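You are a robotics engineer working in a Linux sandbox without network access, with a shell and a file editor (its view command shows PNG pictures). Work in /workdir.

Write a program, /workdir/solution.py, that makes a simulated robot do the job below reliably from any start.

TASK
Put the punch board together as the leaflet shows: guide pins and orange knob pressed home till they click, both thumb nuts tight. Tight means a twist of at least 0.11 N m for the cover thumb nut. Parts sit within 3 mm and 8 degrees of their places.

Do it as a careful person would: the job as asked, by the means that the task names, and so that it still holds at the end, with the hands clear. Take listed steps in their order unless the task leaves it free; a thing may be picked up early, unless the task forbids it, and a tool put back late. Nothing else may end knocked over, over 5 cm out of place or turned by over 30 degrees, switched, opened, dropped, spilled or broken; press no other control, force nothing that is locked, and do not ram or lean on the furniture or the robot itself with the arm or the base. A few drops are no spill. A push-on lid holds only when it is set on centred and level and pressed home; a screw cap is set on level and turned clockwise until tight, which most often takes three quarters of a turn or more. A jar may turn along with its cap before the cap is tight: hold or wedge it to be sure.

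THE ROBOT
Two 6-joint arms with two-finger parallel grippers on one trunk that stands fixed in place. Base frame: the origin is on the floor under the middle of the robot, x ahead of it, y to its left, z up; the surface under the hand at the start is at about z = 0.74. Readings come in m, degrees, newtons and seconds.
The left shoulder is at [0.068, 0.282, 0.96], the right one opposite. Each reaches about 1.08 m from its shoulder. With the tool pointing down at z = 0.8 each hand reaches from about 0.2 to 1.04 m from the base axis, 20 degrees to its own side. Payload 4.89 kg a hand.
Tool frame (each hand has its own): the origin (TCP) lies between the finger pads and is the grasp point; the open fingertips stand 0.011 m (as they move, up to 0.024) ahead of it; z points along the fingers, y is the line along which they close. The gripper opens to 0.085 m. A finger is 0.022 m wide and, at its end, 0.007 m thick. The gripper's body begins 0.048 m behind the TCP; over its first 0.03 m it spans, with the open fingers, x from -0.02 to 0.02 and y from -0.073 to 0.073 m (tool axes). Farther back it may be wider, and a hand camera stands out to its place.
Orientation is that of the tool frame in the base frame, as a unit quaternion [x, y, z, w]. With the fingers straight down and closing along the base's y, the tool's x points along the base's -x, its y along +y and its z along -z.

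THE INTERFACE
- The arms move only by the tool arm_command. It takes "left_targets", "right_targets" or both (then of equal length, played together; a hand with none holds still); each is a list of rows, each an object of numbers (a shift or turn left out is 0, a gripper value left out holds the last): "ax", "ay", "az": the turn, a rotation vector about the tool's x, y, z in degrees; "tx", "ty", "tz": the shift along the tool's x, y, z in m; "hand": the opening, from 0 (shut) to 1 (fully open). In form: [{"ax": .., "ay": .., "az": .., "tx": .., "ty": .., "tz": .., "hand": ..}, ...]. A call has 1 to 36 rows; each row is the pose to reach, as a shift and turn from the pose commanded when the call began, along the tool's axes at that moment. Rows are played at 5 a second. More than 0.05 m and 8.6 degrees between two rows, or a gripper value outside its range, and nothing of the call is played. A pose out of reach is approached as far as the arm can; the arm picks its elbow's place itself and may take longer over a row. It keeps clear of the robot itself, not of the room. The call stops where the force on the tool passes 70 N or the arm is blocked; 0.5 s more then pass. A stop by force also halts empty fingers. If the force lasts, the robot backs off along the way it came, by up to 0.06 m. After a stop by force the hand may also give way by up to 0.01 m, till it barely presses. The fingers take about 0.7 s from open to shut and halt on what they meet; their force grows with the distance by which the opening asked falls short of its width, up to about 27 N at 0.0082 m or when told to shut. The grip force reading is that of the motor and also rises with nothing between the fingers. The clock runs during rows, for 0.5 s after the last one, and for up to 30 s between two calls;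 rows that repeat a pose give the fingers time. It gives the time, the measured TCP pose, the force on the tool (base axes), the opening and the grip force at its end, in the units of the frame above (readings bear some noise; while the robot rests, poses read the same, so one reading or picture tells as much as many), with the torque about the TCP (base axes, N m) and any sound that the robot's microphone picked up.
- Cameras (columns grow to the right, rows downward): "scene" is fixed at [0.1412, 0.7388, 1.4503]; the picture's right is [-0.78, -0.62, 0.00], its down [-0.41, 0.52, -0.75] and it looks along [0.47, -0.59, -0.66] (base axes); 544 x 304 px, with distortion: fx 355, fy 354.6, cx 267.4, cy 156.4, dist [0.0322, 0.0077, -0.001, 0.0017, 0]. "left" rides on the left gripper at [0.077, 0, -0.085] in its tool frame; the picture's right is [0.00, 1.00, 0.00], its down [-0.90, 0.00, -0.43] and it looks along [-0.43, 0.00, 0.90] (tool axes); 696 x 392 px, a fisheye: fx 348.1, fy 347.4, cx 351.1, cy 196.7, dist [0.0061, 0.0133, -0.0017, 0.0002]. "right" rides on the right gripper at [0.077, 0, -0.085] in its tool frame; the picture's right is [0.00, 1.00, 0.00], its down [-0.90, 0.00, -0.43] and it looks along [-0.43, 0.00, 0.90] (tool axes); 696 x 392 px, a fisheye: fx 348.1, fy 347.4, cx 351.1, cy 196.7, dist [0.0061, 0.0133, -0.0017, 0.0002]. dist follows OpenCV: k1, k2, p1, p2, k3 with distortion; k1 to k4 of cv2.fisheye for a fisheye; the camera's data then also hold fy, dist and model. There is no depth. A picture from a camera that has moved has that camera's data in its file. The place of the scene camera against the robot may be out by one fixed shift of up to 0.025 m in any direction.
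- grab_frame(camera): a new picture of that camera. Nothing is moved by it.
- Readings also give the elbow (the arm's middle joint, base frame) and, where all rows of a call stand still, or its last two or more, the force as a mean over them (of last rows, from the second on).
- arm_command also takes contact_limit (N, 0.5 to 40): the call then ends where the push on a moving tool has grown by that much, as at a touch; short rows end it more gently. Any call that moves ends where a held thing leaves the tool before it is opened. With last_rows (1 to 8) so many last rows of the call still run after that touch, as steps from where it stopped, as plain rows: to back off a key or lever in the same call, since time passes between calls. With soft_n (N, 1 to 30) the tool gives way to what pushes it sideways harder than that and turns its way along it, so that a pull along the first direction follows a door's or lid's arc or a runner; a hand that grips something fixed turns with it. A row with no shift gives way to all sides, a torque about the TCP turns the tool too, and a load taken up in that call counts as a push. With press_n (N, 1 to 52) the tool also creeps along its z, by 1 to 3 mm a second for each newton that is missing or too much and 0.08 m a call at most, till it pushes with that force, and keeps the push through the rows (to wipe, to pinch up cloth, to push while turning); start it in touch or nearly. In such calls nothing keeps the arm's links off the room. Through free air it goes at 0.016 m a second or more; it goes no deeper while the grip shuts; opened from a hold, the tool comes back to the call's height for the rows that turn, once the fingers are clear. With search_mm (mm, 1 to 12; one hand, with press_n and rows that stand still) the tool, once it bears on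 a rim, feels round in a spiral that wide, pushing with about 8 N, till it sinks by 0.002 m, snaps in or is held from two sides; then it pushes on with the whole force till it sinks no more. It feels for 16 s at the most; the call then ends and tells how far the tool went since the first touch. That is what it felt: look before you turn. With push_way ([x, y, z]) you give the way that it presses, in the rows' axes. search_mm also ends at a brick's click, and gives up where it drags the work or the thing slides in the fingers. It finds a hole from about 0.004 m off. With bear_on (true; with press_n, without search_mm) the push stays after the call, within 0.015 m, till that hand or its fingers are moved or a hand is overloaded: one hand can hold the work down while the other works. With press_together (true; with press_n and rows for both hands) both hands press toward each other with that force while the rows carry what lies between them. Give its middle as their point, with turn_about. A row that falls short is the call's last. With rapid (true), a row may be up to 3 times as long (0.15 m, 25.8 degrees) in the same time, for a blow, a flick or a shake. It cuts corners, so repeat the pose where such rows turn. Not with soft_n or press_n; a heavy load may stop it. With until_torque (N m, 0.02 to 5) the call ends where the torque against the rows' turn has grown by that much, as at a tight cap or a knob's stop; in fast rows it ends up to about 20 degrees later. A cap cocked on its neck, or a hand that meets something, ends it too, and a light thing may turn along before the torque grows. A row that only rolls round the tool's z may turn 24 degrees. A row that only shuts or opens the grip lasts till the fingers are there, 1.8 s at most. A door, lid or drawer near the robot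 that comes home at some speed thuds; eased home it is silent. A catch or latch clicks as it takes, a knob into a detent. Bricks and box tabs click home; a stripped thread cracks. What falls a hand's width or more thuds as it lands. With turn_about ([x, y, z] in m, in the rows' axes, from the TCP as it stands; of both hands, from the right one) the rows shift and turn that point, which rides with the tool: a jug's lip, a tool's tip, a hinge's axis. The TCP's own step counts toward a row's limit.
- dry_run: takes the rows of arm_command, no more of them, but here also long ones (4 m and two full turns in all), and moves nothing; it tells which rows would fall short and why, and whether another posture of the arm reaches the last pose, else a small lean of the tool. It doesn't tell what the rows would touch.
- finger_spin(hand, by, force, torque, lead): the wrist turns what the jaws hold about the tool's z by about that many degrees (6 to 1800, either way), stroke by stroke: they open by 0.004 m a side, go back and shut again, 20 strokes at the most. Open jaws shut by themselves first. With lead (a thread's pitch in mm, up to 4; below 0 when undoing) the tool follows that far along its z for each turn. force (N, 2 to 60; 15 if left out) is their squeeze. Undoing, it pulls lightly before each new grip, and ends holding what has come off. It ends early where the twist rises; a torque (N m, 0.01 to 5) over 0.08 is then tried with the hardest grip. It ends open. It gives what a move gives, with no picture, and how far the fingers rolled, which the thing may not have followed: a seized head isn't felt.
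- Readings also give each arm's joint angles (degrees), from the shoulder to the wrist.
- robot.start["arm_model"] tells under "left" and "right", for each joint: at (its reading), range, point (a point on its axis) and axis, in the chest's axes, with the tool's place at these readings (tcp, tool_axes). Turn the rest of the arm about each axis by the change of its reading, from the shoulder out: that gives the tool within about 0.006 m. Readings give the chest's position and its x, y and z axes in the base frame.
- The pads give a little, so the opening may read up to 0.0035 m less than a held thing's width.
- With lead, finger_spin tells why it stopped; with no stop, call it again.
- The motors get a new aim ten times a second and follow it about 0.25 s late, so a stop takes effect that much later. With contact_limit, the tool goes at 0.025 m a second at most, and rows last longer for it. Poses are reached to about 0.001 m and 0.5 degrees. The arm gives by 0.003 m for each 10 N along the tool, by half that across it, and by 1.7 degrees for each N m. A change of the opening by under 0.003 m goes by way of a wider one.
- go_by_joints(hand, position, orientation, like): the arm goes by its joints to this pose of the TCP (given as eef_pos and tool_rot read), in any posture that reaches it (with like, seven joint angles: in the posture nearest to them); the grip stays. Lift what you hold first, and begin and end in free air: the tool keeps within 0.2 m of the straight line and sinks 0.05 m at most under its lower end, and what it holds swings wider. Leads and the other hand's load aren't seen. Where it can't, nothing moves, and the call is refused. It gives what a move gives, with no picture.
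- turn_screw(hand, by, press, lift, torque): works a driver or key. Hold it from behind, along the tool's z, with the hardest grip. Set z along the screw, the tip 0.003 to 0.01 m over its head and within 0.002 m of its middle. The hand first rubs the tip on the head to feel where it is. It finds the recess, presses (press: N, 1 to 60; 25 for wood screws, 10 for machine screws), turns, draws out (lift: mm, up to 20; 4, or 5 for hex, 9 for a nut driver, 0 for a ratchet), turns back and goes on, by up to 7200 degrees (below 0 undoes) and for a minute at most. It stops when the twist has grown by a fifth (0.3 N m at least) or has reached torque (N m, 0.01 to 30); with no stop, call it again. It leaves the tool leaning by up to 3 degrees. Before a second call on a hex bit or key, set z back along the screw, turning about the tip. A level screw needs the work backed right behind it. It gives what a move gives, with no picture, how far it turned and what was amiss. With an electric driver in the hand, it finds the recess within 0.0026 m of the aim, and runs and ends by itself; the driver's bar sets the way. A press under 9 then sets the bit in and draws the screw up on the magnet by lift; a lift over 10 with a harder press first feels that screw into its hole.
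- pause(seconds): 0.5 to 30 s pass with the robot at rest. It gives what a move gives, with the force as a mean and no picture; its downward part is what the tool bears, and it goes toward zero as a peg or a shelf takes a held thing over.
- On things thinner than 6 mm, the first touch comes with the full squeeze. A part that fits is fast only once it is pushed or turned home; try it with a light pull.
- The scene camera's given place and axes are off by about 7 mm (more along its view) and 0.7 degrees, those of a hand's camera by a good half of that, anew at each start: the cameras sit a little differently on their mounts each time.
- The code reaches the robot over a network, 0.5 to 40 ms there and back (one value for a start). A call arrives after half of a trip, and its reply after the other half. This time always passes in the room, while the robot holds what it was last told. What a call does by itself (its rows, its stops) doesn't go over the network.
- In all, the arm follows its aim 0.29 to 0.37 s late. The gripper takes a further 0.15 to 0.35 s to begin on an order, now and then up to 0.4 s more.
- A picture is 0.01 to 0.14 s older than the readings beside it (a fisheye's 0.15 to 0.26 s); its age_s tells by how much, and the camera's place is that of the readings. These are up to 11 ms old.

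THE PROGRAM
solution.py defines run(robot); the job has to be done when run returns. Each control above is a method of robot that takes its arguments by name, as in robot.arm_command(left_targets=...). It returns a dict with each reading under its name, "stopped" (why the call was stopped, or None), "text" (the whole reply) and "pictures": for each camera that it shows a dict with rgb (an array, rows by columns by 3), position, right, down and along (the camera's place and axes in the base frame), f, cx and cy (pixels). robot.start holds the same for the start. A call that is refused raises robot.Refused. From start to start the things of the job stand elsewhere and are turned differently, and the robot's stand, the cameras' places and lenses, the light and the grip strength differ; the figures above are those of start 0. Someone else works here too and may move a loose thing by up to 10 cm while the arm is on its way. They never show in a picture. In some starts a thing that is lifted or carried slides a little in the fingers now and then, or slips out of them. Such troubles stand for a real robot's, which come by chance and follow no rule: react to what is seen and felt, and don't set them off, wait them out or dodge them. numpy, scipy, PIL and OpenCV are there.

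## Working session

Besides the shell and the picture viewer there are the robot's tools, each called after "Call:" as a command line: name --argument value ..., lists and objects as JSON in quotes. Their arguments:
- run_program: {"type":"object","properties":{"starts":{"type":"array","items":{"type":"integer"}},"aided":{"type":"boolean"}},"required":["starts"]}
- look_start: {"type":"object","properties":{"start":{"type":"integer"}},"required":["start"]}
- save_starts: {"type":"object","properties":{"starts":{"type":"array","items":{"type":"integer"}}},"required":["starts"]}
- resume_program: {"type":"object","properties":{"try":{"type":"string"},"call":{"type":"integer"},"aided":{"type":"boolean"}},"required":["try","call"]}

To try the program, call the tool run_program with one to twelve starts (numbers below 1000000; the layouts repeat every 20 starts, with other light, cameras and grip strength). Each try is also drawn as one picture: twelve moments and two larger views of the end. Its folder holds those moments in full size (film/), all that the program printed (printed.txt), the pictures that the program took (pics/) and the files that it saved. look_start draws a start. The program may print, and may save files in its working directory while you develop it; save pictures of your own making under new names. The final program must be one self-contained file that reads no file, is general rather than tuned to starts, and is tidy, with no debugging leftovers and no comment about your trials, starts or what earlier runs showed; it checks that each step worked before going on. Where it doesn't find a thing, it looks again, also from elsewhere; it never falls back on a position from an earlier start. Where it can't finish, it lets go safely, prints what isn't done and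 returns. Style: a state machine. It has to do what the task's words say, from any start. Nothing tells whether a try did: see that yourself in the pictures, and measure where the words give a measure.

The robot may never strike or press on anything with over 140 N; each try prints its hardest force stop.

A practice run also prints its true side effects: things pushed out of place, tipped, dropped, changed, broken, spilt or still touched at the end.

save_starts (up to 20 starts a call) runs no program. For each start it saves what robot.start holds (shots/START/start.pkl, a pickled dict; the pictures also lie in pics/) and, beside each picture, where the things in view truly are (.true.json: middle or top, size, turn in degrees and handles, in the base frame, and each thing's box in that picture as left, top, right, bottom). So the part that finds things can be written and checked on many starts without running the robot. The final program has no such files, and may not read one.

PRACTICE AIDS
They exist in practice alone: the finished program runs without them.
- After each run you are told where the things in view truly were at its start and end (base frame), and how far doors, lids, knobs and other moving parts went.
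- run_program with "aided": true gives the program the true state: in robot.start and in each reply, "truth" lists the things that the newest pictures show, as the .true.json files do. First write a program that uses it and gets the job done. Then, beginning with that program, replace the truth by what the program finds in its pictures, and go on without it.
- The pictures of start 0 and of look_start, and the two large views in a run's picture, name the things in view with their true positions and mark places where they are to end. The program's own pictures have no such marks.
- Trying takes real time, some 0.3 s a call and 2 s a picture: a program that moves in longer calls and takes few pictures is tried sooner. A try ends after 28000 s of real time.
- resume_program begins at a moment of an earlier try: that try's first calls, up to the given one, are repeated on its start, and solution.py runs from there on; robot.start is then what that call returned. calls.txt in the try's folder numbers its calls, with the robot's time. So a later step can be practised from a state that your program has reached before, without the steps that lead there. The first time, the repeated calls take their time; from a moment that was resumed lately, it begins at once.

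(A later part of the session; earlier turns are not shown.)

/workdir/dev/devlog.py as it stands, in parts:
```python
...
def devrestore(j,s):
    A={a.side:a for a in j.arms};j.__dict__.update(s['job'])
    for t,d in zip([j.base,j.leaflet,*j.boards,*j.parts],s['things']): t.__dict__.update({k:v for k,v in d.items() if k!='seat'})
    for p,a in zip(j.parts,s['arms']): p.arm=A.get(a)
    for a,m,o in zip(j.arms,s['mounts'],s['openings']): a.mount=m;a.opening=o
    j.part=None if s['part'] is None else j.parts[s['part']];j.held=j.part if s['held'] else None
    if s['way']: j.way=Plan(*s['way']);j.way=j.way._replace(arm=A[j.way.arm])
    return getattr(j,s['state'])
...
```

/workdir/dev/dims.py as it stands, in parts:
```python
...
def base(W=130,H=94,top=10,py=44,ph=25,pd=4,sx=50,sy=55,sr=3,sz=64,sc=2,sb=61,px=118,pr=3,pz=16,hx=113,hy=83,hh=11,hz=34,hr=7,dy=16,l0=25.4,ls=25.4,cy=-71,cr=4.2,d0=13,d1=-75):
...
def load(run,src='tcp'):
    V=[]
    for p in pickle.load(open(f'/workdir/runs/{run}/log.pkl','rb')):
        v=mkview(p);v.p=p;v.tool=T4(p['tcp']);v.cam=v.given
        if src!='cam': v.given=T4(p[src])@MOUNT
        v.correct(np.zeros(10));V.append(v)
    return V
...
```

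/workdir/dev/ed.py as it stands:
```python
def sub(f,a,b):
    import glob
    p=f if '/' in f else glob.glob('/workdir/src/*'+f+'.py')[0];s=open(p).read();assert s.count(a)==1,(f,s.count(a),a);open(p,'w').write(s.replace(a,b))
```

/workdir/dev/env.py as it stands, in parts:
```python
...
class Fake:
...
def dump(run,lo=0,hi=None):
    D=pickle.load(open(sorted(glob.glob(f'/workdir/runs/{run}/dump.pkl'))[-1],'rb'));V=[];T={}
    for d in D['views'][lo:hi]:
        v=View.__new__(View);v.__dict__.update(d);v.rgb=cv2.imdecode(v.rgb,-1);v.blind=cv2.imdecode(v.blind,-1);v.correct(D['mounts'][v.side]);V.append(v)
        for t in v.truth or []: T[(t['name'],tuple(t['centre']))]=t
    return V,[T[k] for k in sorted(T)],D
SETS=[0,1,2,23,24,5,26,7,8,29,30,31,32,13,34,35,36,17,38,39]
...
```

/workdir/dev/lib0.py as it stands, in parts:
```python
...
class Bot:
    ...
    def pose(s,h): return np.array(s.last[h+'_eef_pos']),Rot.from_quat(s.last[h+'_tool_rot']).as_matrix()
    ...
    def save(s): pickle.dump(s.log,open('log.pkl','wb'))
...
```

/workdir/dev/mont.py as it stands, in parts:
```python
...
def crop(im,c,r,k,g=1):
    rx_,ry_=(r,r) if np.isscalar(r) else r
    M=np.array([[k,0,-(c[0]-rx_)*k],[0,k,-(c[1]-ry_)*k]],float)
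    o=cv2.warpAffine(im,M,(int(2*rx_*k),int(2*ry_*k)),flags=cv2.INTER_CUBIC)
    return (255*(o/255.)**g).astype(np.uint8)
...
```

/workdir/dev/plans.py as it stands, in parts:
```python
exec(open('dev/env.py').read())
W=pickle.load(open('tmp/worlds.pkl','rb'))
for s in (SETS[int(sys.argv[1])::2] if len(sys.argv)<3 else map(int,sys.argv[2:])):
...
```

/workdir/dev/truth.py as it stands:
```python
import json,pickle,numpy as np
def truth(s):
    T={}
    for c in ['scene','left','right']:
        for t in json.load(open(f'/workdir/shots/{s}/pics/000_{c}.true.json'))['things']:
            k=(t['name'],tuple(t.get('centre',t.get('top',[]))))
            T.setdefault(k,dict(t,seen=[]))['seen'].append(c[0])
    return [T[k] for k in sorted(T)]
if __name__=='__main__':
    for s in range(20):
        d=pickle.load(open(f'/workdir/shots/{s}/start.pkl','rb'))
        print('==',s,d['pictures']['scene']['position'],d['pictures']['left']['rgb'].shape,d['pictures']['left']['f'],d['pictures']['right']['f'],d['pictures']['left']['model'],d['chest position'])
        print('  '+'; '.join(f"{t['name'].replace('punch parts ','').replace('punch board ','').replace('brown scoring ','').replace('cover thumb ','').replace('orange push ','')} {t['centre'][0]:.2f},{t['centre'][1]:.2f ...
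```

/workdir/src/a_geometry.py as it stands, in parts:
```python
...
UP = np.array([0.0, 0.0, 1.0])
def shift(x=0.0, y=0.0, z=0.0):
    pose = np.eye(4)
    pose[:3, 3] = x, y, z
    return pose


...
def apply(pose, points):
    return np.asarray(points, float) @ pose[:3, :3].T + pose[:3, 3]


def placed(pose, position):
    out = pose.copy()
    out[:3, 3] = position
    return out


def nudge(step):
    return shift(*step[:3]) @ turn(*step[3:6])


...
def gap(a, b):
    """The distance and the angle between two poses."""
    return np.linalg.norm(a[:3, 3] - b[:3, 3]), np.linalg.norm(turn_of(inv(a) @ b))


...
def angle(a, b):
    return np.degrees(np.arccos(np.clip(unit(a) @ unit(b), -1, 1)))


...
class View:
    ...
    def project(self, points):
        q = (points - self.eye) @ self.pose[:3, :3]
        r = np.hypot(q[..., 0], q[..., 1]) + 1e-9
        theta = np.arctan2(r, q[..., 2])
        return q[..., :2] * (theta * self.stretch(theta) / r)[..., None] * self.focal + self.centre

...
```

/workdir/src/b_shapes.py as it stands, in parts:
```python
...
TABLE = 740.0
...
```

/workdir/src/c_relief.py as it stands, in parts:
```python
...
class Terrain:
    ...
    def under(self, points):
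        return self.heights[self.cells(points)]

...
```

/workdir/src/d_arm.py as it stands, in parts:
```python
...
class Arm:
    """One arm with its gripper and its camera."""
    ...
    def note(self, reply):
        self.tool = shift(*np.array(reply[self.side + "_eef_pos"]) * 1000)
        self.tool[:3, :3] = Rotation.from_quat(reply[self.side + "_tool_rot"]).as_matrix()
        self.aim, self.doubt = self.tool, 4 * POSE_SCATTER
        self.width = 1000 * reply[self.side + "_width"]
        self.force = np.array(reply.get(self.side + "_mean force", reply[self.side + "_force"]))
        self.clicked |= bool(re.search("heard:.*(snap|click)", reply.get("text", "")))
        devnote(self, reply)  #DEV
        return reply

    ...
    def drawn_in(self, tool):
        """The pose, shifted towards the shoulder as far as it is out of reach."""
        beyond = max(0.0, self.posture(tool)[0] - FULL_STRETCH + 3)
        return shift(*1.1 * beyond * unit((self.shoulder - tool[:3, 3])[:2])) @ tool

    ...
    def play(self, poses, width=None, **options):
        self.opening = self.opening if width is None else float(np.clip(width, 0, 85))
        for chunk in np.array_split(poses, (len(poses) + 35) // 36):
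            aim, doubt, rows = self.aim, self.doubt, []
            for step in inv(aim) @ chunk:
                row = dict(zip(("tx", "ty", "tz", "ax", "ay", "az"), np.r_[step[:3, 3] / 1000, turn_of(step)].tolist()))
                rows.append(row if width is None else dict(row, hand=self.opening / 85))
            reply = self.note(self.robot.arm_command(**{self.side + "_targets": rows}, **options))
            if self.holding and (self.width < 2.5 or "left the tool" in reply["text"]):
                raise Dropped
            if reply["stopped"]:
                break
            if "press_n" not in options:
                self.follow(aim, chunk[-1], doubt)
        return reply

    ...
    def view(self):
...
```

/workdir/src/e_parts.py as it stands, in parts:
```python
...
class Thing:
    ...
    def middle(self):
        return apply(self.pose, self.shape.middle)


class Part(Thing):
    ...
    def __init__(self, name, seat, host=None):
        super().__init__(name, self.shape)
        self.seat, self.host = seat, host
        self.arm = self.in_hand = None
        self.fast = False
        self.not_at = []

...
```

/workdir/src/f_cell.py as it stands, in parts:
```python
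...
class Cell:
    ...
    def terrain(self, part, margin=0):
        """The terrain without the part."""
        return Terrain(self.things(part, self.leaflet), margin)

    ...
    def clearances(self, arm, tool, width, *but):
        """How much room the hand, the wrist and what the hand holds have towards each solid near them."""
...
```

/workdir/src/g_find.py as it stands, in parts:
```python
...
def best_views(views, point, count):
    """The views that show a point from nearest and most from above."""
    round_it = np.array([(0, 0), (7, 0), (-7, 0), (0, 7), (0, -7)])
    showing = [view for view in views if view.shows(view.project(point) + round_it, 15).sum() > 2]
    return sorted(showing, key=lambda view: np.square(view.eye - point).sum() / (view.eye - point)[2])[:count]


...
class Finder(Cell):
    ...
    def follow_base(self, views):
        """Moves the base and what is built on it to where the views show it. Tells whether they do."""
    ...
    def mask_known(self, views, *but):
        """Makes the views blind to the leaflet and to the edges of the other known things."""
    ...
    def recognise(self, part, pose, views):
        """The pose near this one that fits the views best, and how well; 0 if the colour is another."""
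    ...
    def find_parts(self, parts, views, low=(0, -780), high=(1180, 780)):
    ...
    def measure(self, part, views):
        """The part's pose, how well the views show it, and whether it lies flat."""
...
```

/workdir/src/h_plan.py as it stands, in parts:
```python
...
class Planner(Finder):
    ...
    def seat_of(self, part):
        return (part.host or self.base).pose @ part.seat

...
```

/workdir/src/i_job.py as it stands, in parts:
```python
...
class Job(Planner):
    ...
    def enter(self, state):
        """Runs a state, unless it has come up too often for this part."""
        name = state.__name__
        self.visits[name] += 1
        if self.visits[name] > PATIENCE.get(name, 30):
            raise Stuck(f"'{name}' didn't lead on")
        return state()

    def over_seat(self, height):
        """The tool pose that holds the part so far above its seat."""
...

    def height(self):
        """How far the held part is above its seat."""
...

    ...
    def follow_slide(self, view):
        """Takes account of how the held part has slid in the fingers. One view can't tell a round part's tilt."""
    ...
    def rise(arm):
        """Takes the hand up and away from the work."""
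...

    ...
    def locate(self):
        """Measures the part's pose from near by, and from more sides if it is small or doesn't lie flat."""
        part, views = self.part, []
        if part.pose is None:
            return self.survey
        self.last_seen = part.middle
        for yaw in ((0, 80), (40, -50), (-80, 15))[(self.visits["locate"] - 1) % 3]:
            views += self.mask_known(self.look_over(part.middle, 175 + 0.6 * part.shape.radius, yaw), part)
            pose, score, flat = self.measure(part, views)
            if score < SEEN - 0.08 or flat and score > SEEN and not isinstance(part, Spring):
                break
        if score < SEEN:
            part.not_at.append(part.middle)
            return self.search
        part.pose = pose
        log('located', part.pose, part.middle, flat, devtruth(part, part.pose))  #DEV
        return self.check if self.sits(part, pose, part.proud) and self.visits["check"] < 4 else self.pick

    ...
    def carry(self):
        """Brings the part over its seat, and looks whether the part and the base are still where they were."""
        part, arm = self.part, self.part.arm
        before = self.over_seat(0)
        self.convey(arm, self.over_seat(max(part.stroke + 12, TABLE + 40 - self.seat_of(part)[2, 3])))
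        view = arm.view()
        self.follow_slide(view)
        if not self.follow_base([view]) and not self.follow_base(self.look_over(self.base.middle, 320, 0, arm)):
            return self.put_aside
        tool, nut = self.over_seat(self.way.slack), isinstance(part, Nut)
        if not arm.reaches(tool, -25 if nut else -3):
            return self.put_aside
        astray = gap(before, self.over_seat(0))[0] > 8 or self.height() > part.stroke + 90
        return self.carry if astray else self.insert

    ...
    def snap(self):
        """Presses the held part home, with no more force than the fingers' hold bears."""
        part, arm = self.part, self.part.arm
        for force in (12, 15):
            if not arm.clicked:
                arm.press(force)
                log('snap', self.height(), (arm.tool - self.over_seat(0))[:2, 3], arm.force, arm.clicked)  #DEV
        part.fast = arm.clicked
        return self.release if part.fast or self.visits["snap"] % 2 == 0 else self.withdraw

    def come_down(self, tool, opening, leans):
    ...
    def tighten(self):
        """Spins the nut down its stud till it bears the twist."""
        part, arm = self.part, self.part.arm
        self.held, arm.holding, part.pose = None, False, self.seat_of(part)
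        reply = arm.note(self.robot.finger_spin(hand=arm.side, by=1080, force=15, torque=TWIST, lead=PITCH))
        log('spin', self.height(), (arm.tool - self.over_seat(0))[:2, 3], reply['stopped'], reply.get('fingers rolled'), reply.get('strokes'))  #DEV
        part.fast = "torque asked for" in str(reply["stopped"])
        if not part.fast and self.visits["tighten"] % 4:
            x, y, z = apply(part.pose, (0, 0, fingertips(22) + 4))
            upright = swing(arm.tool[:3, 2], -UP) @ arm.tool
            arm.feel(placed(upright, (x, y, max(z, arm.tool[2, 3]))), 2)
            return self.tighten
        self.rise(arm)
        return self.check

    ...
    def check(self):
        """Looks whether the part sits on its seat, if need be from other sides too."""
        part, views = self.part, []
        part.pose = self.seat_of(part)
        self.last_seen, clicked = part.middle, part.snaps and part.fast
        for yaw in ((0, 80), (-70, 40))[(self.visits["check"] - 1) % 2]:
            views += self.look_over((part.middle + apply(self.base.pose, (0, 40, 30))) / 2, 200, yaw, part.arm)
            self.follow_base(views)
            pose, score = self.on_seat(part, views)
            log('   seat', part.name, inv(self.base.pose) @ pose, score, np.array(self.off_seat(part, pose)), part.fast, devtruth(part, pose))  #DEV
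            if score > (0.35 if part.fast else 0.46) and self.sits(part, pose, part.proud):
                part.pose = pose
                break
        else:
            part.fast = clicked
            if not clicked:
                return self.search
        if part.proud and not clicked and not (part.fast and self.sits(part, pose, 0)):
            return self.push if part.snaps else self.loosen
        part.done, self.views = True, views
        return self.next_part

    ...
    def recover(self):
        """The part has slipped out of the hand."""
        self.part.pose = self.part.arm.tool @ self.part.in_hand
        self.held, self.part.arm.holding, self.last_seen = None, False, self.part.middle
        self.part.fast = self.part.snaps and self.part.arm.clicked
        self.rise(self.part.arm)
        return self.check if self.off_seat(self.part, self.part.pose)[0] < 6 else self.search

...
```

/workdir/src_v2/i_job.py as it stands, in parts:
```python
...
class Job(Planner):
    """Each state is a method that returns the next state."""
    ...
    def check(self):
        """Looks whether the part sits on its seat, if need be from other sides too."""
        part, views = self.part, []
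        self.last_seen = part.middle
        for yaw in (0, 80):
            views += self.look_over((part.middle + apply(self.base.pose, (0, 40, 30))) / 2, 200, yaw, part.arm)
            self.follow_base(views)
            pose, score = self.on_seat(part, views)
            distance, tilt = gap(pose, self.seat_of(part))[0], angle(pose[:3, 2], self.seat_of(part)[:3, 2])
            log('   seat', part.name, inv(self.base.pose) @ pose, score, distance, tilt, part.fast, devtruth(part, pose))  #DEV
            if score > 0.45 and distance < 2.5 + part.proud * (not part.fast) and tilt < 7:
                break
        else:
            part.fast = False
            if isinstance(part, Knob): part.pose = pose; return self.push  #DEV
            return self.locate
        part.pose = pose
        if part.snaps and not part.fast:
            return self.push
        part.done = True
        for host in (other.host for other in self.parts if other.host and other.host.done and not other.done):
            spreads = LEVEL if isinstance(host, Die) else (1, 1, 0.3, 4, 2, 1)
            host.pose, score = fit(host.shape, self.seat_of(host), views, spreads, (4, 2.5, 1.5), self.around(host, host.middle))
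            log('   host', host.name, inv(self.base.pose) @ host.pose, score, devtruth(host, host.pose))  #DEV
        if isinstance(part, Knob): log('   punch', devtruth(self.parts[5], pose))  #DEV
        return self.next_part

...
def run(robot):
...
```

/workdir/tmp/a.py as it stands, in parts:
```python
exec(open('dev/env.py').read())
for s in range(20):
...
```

```bash
cd /workdir && cat > tmp/e.py <<'E'
exec(open('dev/ed.py').read())
sub('parts','''        self.fast = False
''','''        self.fast = self.clicked = False
''')
sub('job','''        part.fast = arm.clicked
        return self.release if part.fast or self.visits["snap"] % 2 == 0 else self.withdraw
''','''        part.clicked = arm.clicked
        if not part.clicked and self.visits["snap"] % 2:
            self.follow_slide(arm.view())
            if self.height() > 2:
                return self.withdraw
        return self.release
''')
sub('job','''        part.fast = arm.clicked
        self.rise(arm)''','''        part.fast, part.clicked = True, arm.clicked
        self.rise(arm)''')
sub('job','''self.last_seen, clicked = part.middle, part.snaps and part.fast''','''self.last_seen = part.middle''')
sub('job','''            part.fast = clicked
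            if not clicked:
                return self.search
        if part.proud and not clicked and''','''            part.fast = False
            if not part.clicked:
                return self.search
        if part.proud and not part.clicked and''')
sub('job','''        self.part.fast = self.part.snaps and self.part.arm.clicked
''','''        self.part.clicked = self.part.arm.clicked
''')
sub('job','''        before = self.over_seat(0)
''','')
sub('job','''        astray = gap(before, self.over_seat(0))[0] > 8 or self.height() > part.stroke + 90
''','''        astray = gap(arm.tool, arm.drawn_in(placed(tool, (*tool[:2, 3], arm.tool[2, 3]))))[0] > 8
''')
sub('arm','''            aim, doubt, rows = self.aim, self.doubt, []''','''            aim, doubt, before, rows = self.aim, self.doubt, self.width, []''')
sub('arm','''(self.width < 2.5 or "left the tool" in reply["text"])''','''(self.width < 2.5 or self.width < before - 2 and "left the tool" in reply["text"])''')
E
python3 tmp/e.py
cat > dev/dry.py <<'E'
"""Runs the state machine on a kinematic stand-in, without vision."""
exec(open('dev/env.py').read());cv2.setNumThreads(1)
W=pickle.load(open('tmp/worlds.pkl','rb'))
devnote=devview=lambda *a:None
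devtruth=lambda *a:''
class Bot:
    class Refused(Exception): pass
    def __init__(s,n):
        s.start=Fake(n).start;s.T={};s.w={};s.t=0;s.job=None;s.low=[];s.hi=[]
        for a in('left','right'): s.T[a]=Arm(s,a).tool;s.w[a]=85
    def reply(s,text='',stopped=None):
        r=dict(text=text,stopped=stopped)
        for a in s.T: r.update({a+'_eef_pos':s.T[a][:3,3]/1000,a+'_tool_rot':Rotation.from_matrix(s.T[a][:3,:3]).as_quat(),a+'_width':s.w[a]/1000,a+'_force':[0,0,0]})
        return r
    def arm_command(s,left_targets=None,right_targets=None,**o):
        a='left' if left_targets else 'right';T0=s.T[a];j=s.job;arm=j.arms[a=='right'];rows=left_targets or right_targets;assert len(rows)<=36
        for r in rows:
            T=T0@nudge([r['tx']*1000,r['ty']*1000,r['tz']*1000,r['ax'],r['ay'],r['az']]);d,an=gap(T,s.T[a]);assert d<50 and an<8.6,(d,an);s.T[a]=T;s.t+=.2
            if 'hand' in r: s.w[a]=r['hand']*85 or (j.way.width if s.state=='grasp' else 0)
            if d>2 and not o: s.low.append((round(j.clearances(arm,T,s.w[a],j.part).min(),1),s.state,j.part.name))
            if arm.holding and not o and d>5: K=apply(T@j.part.in_hand,j.part.shape.skin);s.hi.append(K[:,2].min()-TABLE)
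        s.t+=.5;return s.reply('heard: snap' if 'press_n' in o else '')
    def finger_spin(s,**k): return s.reply(stopped='torque asked for')
class V:
    def __init__(s,arm): s.tool=arm.tool
Arm.view=lambda a:V(a)
fit=lambda shape,pose,*a,**k:(pose,.9)
Job.mask_known=lambda s,v,*b:v;Job.measure=lambda s,p,v:(p.pose,.9,True);Job.follow_base=lambda s,v:True;Job.on_seat=lambda s,p,v:(s.seat_of(p),.9)
Job.follow_slide=lambda s,v:None
_ld=Job.lay_down
def lay_down(s): r=_ld(s);s.part.pose=s.way.target;return r
Job.lay_down=lay_down
def world(s):
    b=Bot(s);j=b.job=Job(b)
    for t in [j.base,j.leaflet,*j.boards,*j.parts]: t.pose=W[s][t.name]
    for p in j.parts:
        if isinstance(p,Spring): p.pose=shift(*p.middle[:2],j.terrain(p).under(p.middle))
    return b,j
if __name__=='__main__':
  for s in (SETS[int(sys.argv[1])::2] if len(sys.argv)<3 else map(int,sys.argv[2:])):
    b,j=world(s);t0=time.time();o=[];st=j.locate
    while st:
        b.state=st.__name__
        try: st=j.enter(st)
        except Stuck as e: o.append('STUCK '+j.part.name+str(e));break
        if b.state=='grasp': q=j.way;o.append('%s:%s%.0f/%.0f(%.0f)%s'%(j.part.name.split()[-1][:3],q.arm.side[0],angle((q.source@q.hold)[:3,2],-UP),angle((q.target@q.hold)[:3,2],-UP),q.cost,'>'*(j.spin is None)))
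    print(s,'cpu',round(time.time()-t0),'t',round(b.t),' '.join(x for x in o if '0/0(' not in x[5:9] or '>' in x),sorted(b.low)[0],'h',np.percentile(b.hi,[25,50,75,100]).round(),flush=True)
E
(timeout 560 python3 dev/dry.py 0 > tmp/o0 2>&1 & timeout 560 python3 dev/dry.py 1 > tmp/o1 2>&1; wait); cat tmp/o0 tmp/o1 | sed 's/np.float64//'
```

```text
0 cpu 28 t 616 blo:r1/0(1) pin:l1/0(1) pin:l1/0(1) fen:l1/0(1) fen:r4/0(1) cov:r3/0(1) nut:r2/0(1) nut:r2/0(1) ((-2.4), 'carry', 'stylus') h [11. 17. 39. 76.]
2 cpu 40 t 661 blo:l1/0(1) pin:l1/0(1) pun:r22/15(2) fen:l5/0(1) fen:l1/0(1) cov:r4/0(1) nut:r2/0(1) nut:r52/38(7)> kno:l1/0(1) ((-2.4), 'carry', 'stylus') h [17. 21. 37. 76.]
24 cpu 30 t 603 blo:l5/4(1) pin:l5/4(1) pin:l5/4(1) spr:l4/4(2) pun:r22/15(2) fen:l1/0(2) fen:l22/22(3) nut:r1/0(1) nut:r2/0(1) kno:r1/0(1) ((-2.4), 'carry', 'stylus') h [13. 21. 36. 78.]
26 cpu 24 t 621 pin:l1/0(1) pun:l46/9(5) fen:l1/0(1) cov:r5/0(1) nut:r2/0(1) nut:r2/0(1) kno:r2/0(1) ((-2.4), 'carry', 'stylus') h [17. 21. 29. 78.]
8 cpu 29 t 634 pin:l1/0(1) pun:r22/15(2) fen:l3/4(1)> fen:l9/9(2) nut:r2/0(1) nut:r1/0(1) kno:r1/0(1) ((-2.3), 'carry', 'stylus') h [17. 21. 31. 76.]
30 cpu 27 t 602 pin:l1/0(1) pin:l1/0(1) pun:r1/38(4) fen:l6/0(1) cov:r3/0(1) nut:r1/0(1) nut:r2/0(1) kno:r2/0(1) ((-2.4), 'carry', 'stylus') h [17. 20. 32. 76.]
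32 cpu 29 t 623 blo:l1/0(1) pin:l1/0(1) pin:l1/0(1) pun:l22/15(2) fen:l4/0(1) fen:l4/0(1) nut:r2/0(1) nut:r1/0(1) kno:r9/4(1) ((-2.4), 'carry', 'stylus') h [14. 17. 32. 76.]
34 cpu 25 t 610 blo:l1/0(1) pin:l1/0(1) pun:l21/15(2) fen:l2/0(1) fen:l2/0(1) nut:r3/0(1) nut:r8/0(1) kno:r2/0(1) ((-2.5), 'carry', 'stylus') h [17. 21. 30. 78.]
36 cpu 27 t 625 pun:r21/15(2) fen:r10/0(1) fen:l4/0(1) cov:r3/0(1) nut:r3/0(1) kno:r1/0(1) sty:r1/0(0) ((-2.4), 'carry', 'stylus') h [14. 17. 38. 76.]
38 cpu 28 t 682 blo:l11/0(1) pin:l1/0(1) pun:r14/22(2) fen:l1/0(1) fen:l4/4(2) cov:l15/15(1) nut:r9/9(1)> nut:r9/9(1)> kno:l1/0(1) sty:r9/9(1) ((-2.2), 'carry', 'stylus') h [17. 21. 35. 76.]
1 cpu 23 t 628 blo:r39/38(6) spr:l4/4(2) pun:l22/15(2) fen:r1/0(1) fen:l11/9(2) cov:r1/0(1) nut:r2/0(1) nut:r2/0(1) kno:r1/0(1) ((-2.3), 'carry', 'stylus') h [16. 17. 32. 76.]
23 cpu 34 t 656 pin:l1/0(1) pin:l1/0(1) pun:r22/15(2) fen:l1/0(1) cov:r11/15(1) nut:r16/15(2)> nut:l1/0(1) kno:r10/9(2) sty:r4/4(0) ((-2.5), 'carry', 'stylus') h [17. 21. 36. 78.]
5 cpu 36 t 619 blo:l38/38(7) pin:l1/0(1) pun:r21/15(2) fen:r1/0(1) fen:l1/0(1) cov:r3/0(1) nut:r3/0(1) nut:r2/0(1) kno:l1/0(1) sty:r4/4(0) ((-2.4), 'carry', 'stylus') h [17. 20. 37. 81.]
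7 cpu 36 t 602 blo:l1/0(1) pun:l21/15(2) fen:r6/0(1) cov:r1/0(1) nut:l36/0(3) nut:r2/0(1) kno:r2/0(1) ((-2.3), 'carry', 'stylus') h [13. 21. 36. 76.]
29 cpu 33 t 621 pun:r2/38(3) fen:l5/4(1) fen:r5/0(2) cov:r4/0(1) nut:l5/0(1) nut:r3/0(1) kno:r3/0(1) ((-2.4), 'carry', 'stylus') h [14. 20. 39. 76.]
31 cpu 26 t 608 pin:l1/0(1) pin:l1/0(1) pun:r21/15(2) fen:l9/9(2) fen:l1/0(1) cov:l3/0(1) nut:r2/0(1) nut:r1/0(1) kno:r1/0(1) ((-2.3), 'carry', 'stylus') h [17. 21. 32. 76.]
13 cpu 26 t 681 blo:l7/9(2) pin:l4/4(1) pin:l9/9(1) spr:l4/4(2) spr:l9/9(2) pun:r21/15(2) fen:l4/0(1) fen:l22/22(4) cov:r15/15(1) nut:r16/15(1)> nut:r16/15(1)> kno:r9/9(2) sty:r4/4(0) ((-2.4), 'carry', 'stylus') h [16. 19. 29. 76.]
35 cpu 27 t 627 blo:l14/0(2) spr:l4/4(2) pun:r29/9(3) fen:l1/0(1) fen:l1/0(1) cov:r3/0(1) kno:r10/9(1) ((-2.4), 'carry', 'stylus') h [17. 21. 33. 76.]
17 cpu 31 t 696 blo:l9/0(1) pun:r28/9(2) fen:l22/22(3) fen:l4/4(2) cov:r13/15(1)> cov:r4/4(1) nut:r2/0(1) nut:r7/4(1)> kno:r4/4(1) sty:r30/30(3) ((-2.4), 'carry', 'stylus') h [17. 17. 29. 76.]
39 cpu 24 t 614 blo:l2/0(1) pun:r21/15(2) fen:l10/4(2) cov:r1/0(1) nut:r2/0(1) nut:r1/0(1) kno:r6/4(1) ((-2.3), 'carry', 'stylus') h [17. 21. 38. 78.]
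```

```bash
cd /workdir && cat > dev/refind.py <<'E'
"""refind.py RUN ... : repeats the search / locate states of tries on their recorded views"""
exec(open('dev/env.py').read());cv2.setNumThreads(1)
N=['die b','guide','guide','spring','spring','notch','inch f','centim','head','thumb','thumb','knob','stylus']
for arg in sys.argv[2:]:
    run,*only=arg.split(':');V,T,D=dump(run);S=D['snaps'];last=None
    for a,b in zip(S,S[1:]):
        if a['state']==sys.argv[1] and b['v']>a['v'] and (not only or str(a['v']) in only):
            j=Job(Fake(int(run.split('start')[1])));devrestore(j,dict(a,state='search'));p=j.part;vs=V[a['v']:b['v']];t0=time.time();_ST['echo']=bool(os.environ.get('ECHO'))
            tr=list({tuple(t['centre']):t for v in vs for t in v.truth if N[a['part']] in t['name']}.values());sc=[]
            if sys.argv[1]=='search':
                p.pose=None;j.follow_base(vs) if np.linalg.norm(j.last_seen-j.base.middle)<200 else 0
                j.find_parts([p],vs,j.last_seen[:2]-200,j.last_seen[:2]+200)
                if p.pose is not None: sc=['%.2f'%j.recognise(p,p.pose,best_views(vs,p.middle,4))[1]]
            else: p.pose,*sc=j.measure(p,j.mask_known(vs,p));sc[0]='%.2f'%sc[0]
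            m=j.last_seen if p.pose is None else p.middle;t=min(tr,key=lambda t:np.linalg.norm(np.array(t['centre'])*1000-m),default=None)
            print(run,a['v'],p.name,'NONE' if p.pose is None else 'tilt %d'%angle(p.pose[:3,2],UP),*sc,t and ('true',t['tilt'],(np.array(t['centre'])*1000-m).round(1)),'%.0fs'%(time.time()-t0),flush=True)
E
(python3 dev/refind.py search 013_start41 013_start43 013_start46 013_start49 > tmp/o0 2>&1 & python3 dev/refind.py search 013_start45 013_start48 013_start53 > tmp/o1 2>&1; wait); cat tmp/o0 tmp/o1
```

```text
013_start41 45 left guide pin tilt 1 0.68 ('true', 0, array([-0.2, -0.3,  0.2])) 1s
013_start41 146 orange knob tilt 1 0.66 ('true', 0, array([-0.2,  0.2,  0.3])) 1s
013_start43 52 left guide pin tilt 88 0.67 ('true', 90, array([  51.9, -122.5,   10.6])) 1s
013_start43 63 left guide pin tilt 88 0.67 ('true', 90, array([ 0.9,  2.1, -1.3])) 1s
013_start43 80 left guide pin tilt 75 0.55 ('true', 90, array([  51.4, -122.1,   10.5])) 3s
013_start43 87 left guide pin tilt 88 0.68 ('true', 90, array([ 0.2,  0.4, -0. ])) 2s
013_start46 39 die block tilt 0 0.83 ('true', 0, array([-0.2, -0.2,  1.1])) 2s
013_start46 87 notch punch tilt 35 0.82 ('true', 35, array([-0.4, -0.2,  0.1])) 2s
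013_start46 94 notch punch tilt 34 0.82 ('true', 35, array([-0.5,  0.2,  0.3])) 2s
013_start49 92 notch punch tilt 35 0.75 ('true', 36, array([ 0.1, -0.2,  0.8])) 3s
013_start45 65 left spring NONE ('true', 0, array([ 193.7,  215.9, -126.6])) 2s
013_start45 102 left spring tilt 93 0.70 ('true', 90, array([-0.3,  0.1,  1.1])) 2s
013_start45 207 right spring tilt 95 0.32 ('true', 180, array([ 33.6, 320.1,  14.7])) 2s
013_start45 214 right spring NONE ('true', 180, array([ 35. , 316.6,  14.6])) 3s
013_start45 221 right spring tilt 46 0.46 ('true', 180, array([-171.6,  246.2,   24.7])) 3s
013_start45 227 right spring NONE ('true', 180, array([-367.1,  166.3,   17.8])) 1s
013_start48 92 left spring tilt 92 0.79 ('true', 90, array([-0.4,  0.1,  0.9])) 1s
013_start48 131 left spring tilt 81 0.75 ('true', 90, array([ 0.1,  0.8, -0.2])) 2s
013_start53 49 left guide pin tilt 88 0.66 ('true', 90, array([ 0.4, -0.2, -0.3])) 2s
```

```bash
cd /workdir && ECHO=1 python3 dev/refind.py search 013_start43:52:80 013_start45:207 | cut -c1-170; cat > tmp/a.py <<'E'
exec(open('dev/env.py').read())
ims=[]
for run,lo,hi,pt in (('43',52,57,(786,275,742)),('43',52,57,(838,153,753)),('45',207,212,(636,-189,752))):
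    V,T,D=dump('013_start'+run,lo,hi);pt=np.array(pt,float)
    B=best_views(V,pt,3);print(len(B))
    for v in (B*3)[:3]: ims.append(crop(v.rgb,v.project(pt),60,2.5,.7))
from PIL import Image
Image.fromarray(np.vstack([np.hstack(ims[i:i+3]) for i in (0,3,6)])).save('tmp/a.png')
E
python3 tmp/a.py
```

```text
[0 t0 v0] base (775.2 120.1 739.9 | -89.9 0.0 0.0) 0.83
[0 t0 v0]    stand left guide pin (675.0 470.2 746.0 | -90.0 -0.0 -0.0) 0.00
[0 t0 v0]    rec left guide pin (774.7 260.6 741.8 | 142.5 0.3 88.1) 0.67 [ 0.08  0.03 -0.58] 1.35 0
[0 t0 v0] found left guide pin (774.7 260.6 741.8 | 142.5 0.3 88.1) 0.67
[0 t0 v0]    rec left guide pin (774.8 260.7 741.7 | 142.7 0.8 87.8) 0.67 [ 0.08  0.03 -0.58] 1.37 0
013_start43 52 left guide pin tilt 88 0.67 ('true', 90, array([  51.9, -122.5,   10.6])) 1s
[0 t0 v0] base (775.1 120.0 739.9 | -90.0 -0.0 0.0) 0.85
[0 t0 v0]    stand left guide pin (675.0 470.2 746.0 | -90.0 -0.0 -0.0) 0.00
[0 t0 v0]    rec left guide pin (775.8 260.5 737.7 | 138.5 18.1 74.6) 0.56 [ 0.09  0.04 -0.69] 2.62 0
[0 t0 v0]    rec left guide pin (777.1 258.9 744.9 | -145.2 -7.7 110.5) 0.52 [ 0.05  0.04 -0.84] 1.48 0
[0 t0 v0]    rec left guide pin (854.0 141.5 751.7 | -130.8 9.4 85.3) 0.47 [ 0.03  0.04 -0.64] 3.35 0
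[0 t0 v0]    rec left guide pin (702.3 172.3 749.7 | -0.3 1.4 -11.2) 0.61 [ 0.04 -0.03 -0.83] 0.44 0
[0 t0 v0]    rec left guide pin (685.9 78.4 744.9 | -176.9 -7.8 47.6) 0.54 [ 0.02 -0.15 -1.22] 1.68 0
[0 t0 v0]    rec left guide pin (777.8 259.0 744.4 | -142.5 -8.4 107.4) 0.49 [ 0.05  0.04 -0.82] 1.45 0
[0 t0 v0]    rec left guide pin (687.2 105.3 762.4 | -1.0 -5.4 95.5) 0.56 [ 0.01 -0.15 -1.23] 1.83 0
[0 t0 v0]    rec left guide pin (854.2 141.7 753.4 | -122.7 -5.4 103.2) 0.63 [ 0.03  0.03 -0.9 ] 1.58 0
[0 t0 v0]    rec left guide pin (692.6 52.5 741.5 | -168.1 -10.5 45.5) 0.52 [ 0.19  0.16 -0.94] 1.65 0
[0 t0 v0] found left guide pin (775.8 260.5 737.7 | 138.5 18.1 74.6) 0.56
[0 t0 v0]    rec left guide pin (775.7 260.4 738.0 | 116.8 59.9 60.4) 0.55 [ 0.09  0.04 -0.68] 2.64 0
013_start43 80 left guide pin tilt 75 0.55 ('true', 90, array([  51.4, -122.1,   10.5])) 3s
[0 t0 v0]    rec right spring (643.3 -188.5 753.0 | -86.2 -13.1 95.6) 0.50 [-0.01 -0.   -0.98] 1.68 0
[0 t0 v0]    rec right spring (654.1 -184.7 745.4 | -83.1 0.1 85.0) 0.52 [-0.01 -0.   -0.87] 0.84 0
[0 t0 v0]    rec right spring (653.7 -185.2 746.3 | -80.9 -0.2 84.0) 0.50 [-0.01 -0.01 -0.87] 0.92 0
[0 t0 v0]    rec right spring (649.7 -189.3 746.9 | -149.8 -0.7 28.8) 0.47 [-0.02 -0.01 -1.09] 1.60 0
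[0 t0 v0]    rec right spring (633.9 -190.7 755.0 | 124.5 3.9 129.4) 0.40 [-0.02 -0.01 -0.99] 1.49 0
[0 t0 v0]    rec right spring (647.3 -182.6 743.5 | 4.7 5.0 39.2) 0.40 [-0.01 -0.   -0.89] 1.41 0
[0 t0 v0] found right spring (643.3 -188.5 753.0 | -86.2 -13.1 95.6) 0.50
[0 t0 v0]    rec right spring (643.8 -191.1 752.0 | -84.8 -10.0 95.9) 0.32 [-0.01 -0.01 -0.79] 1.74 0
013_start45 207 right spring tilt 95 0.32 ('true', 180, array([ 33.6, 320.1,  14.7])) 2s
2
3
2
```

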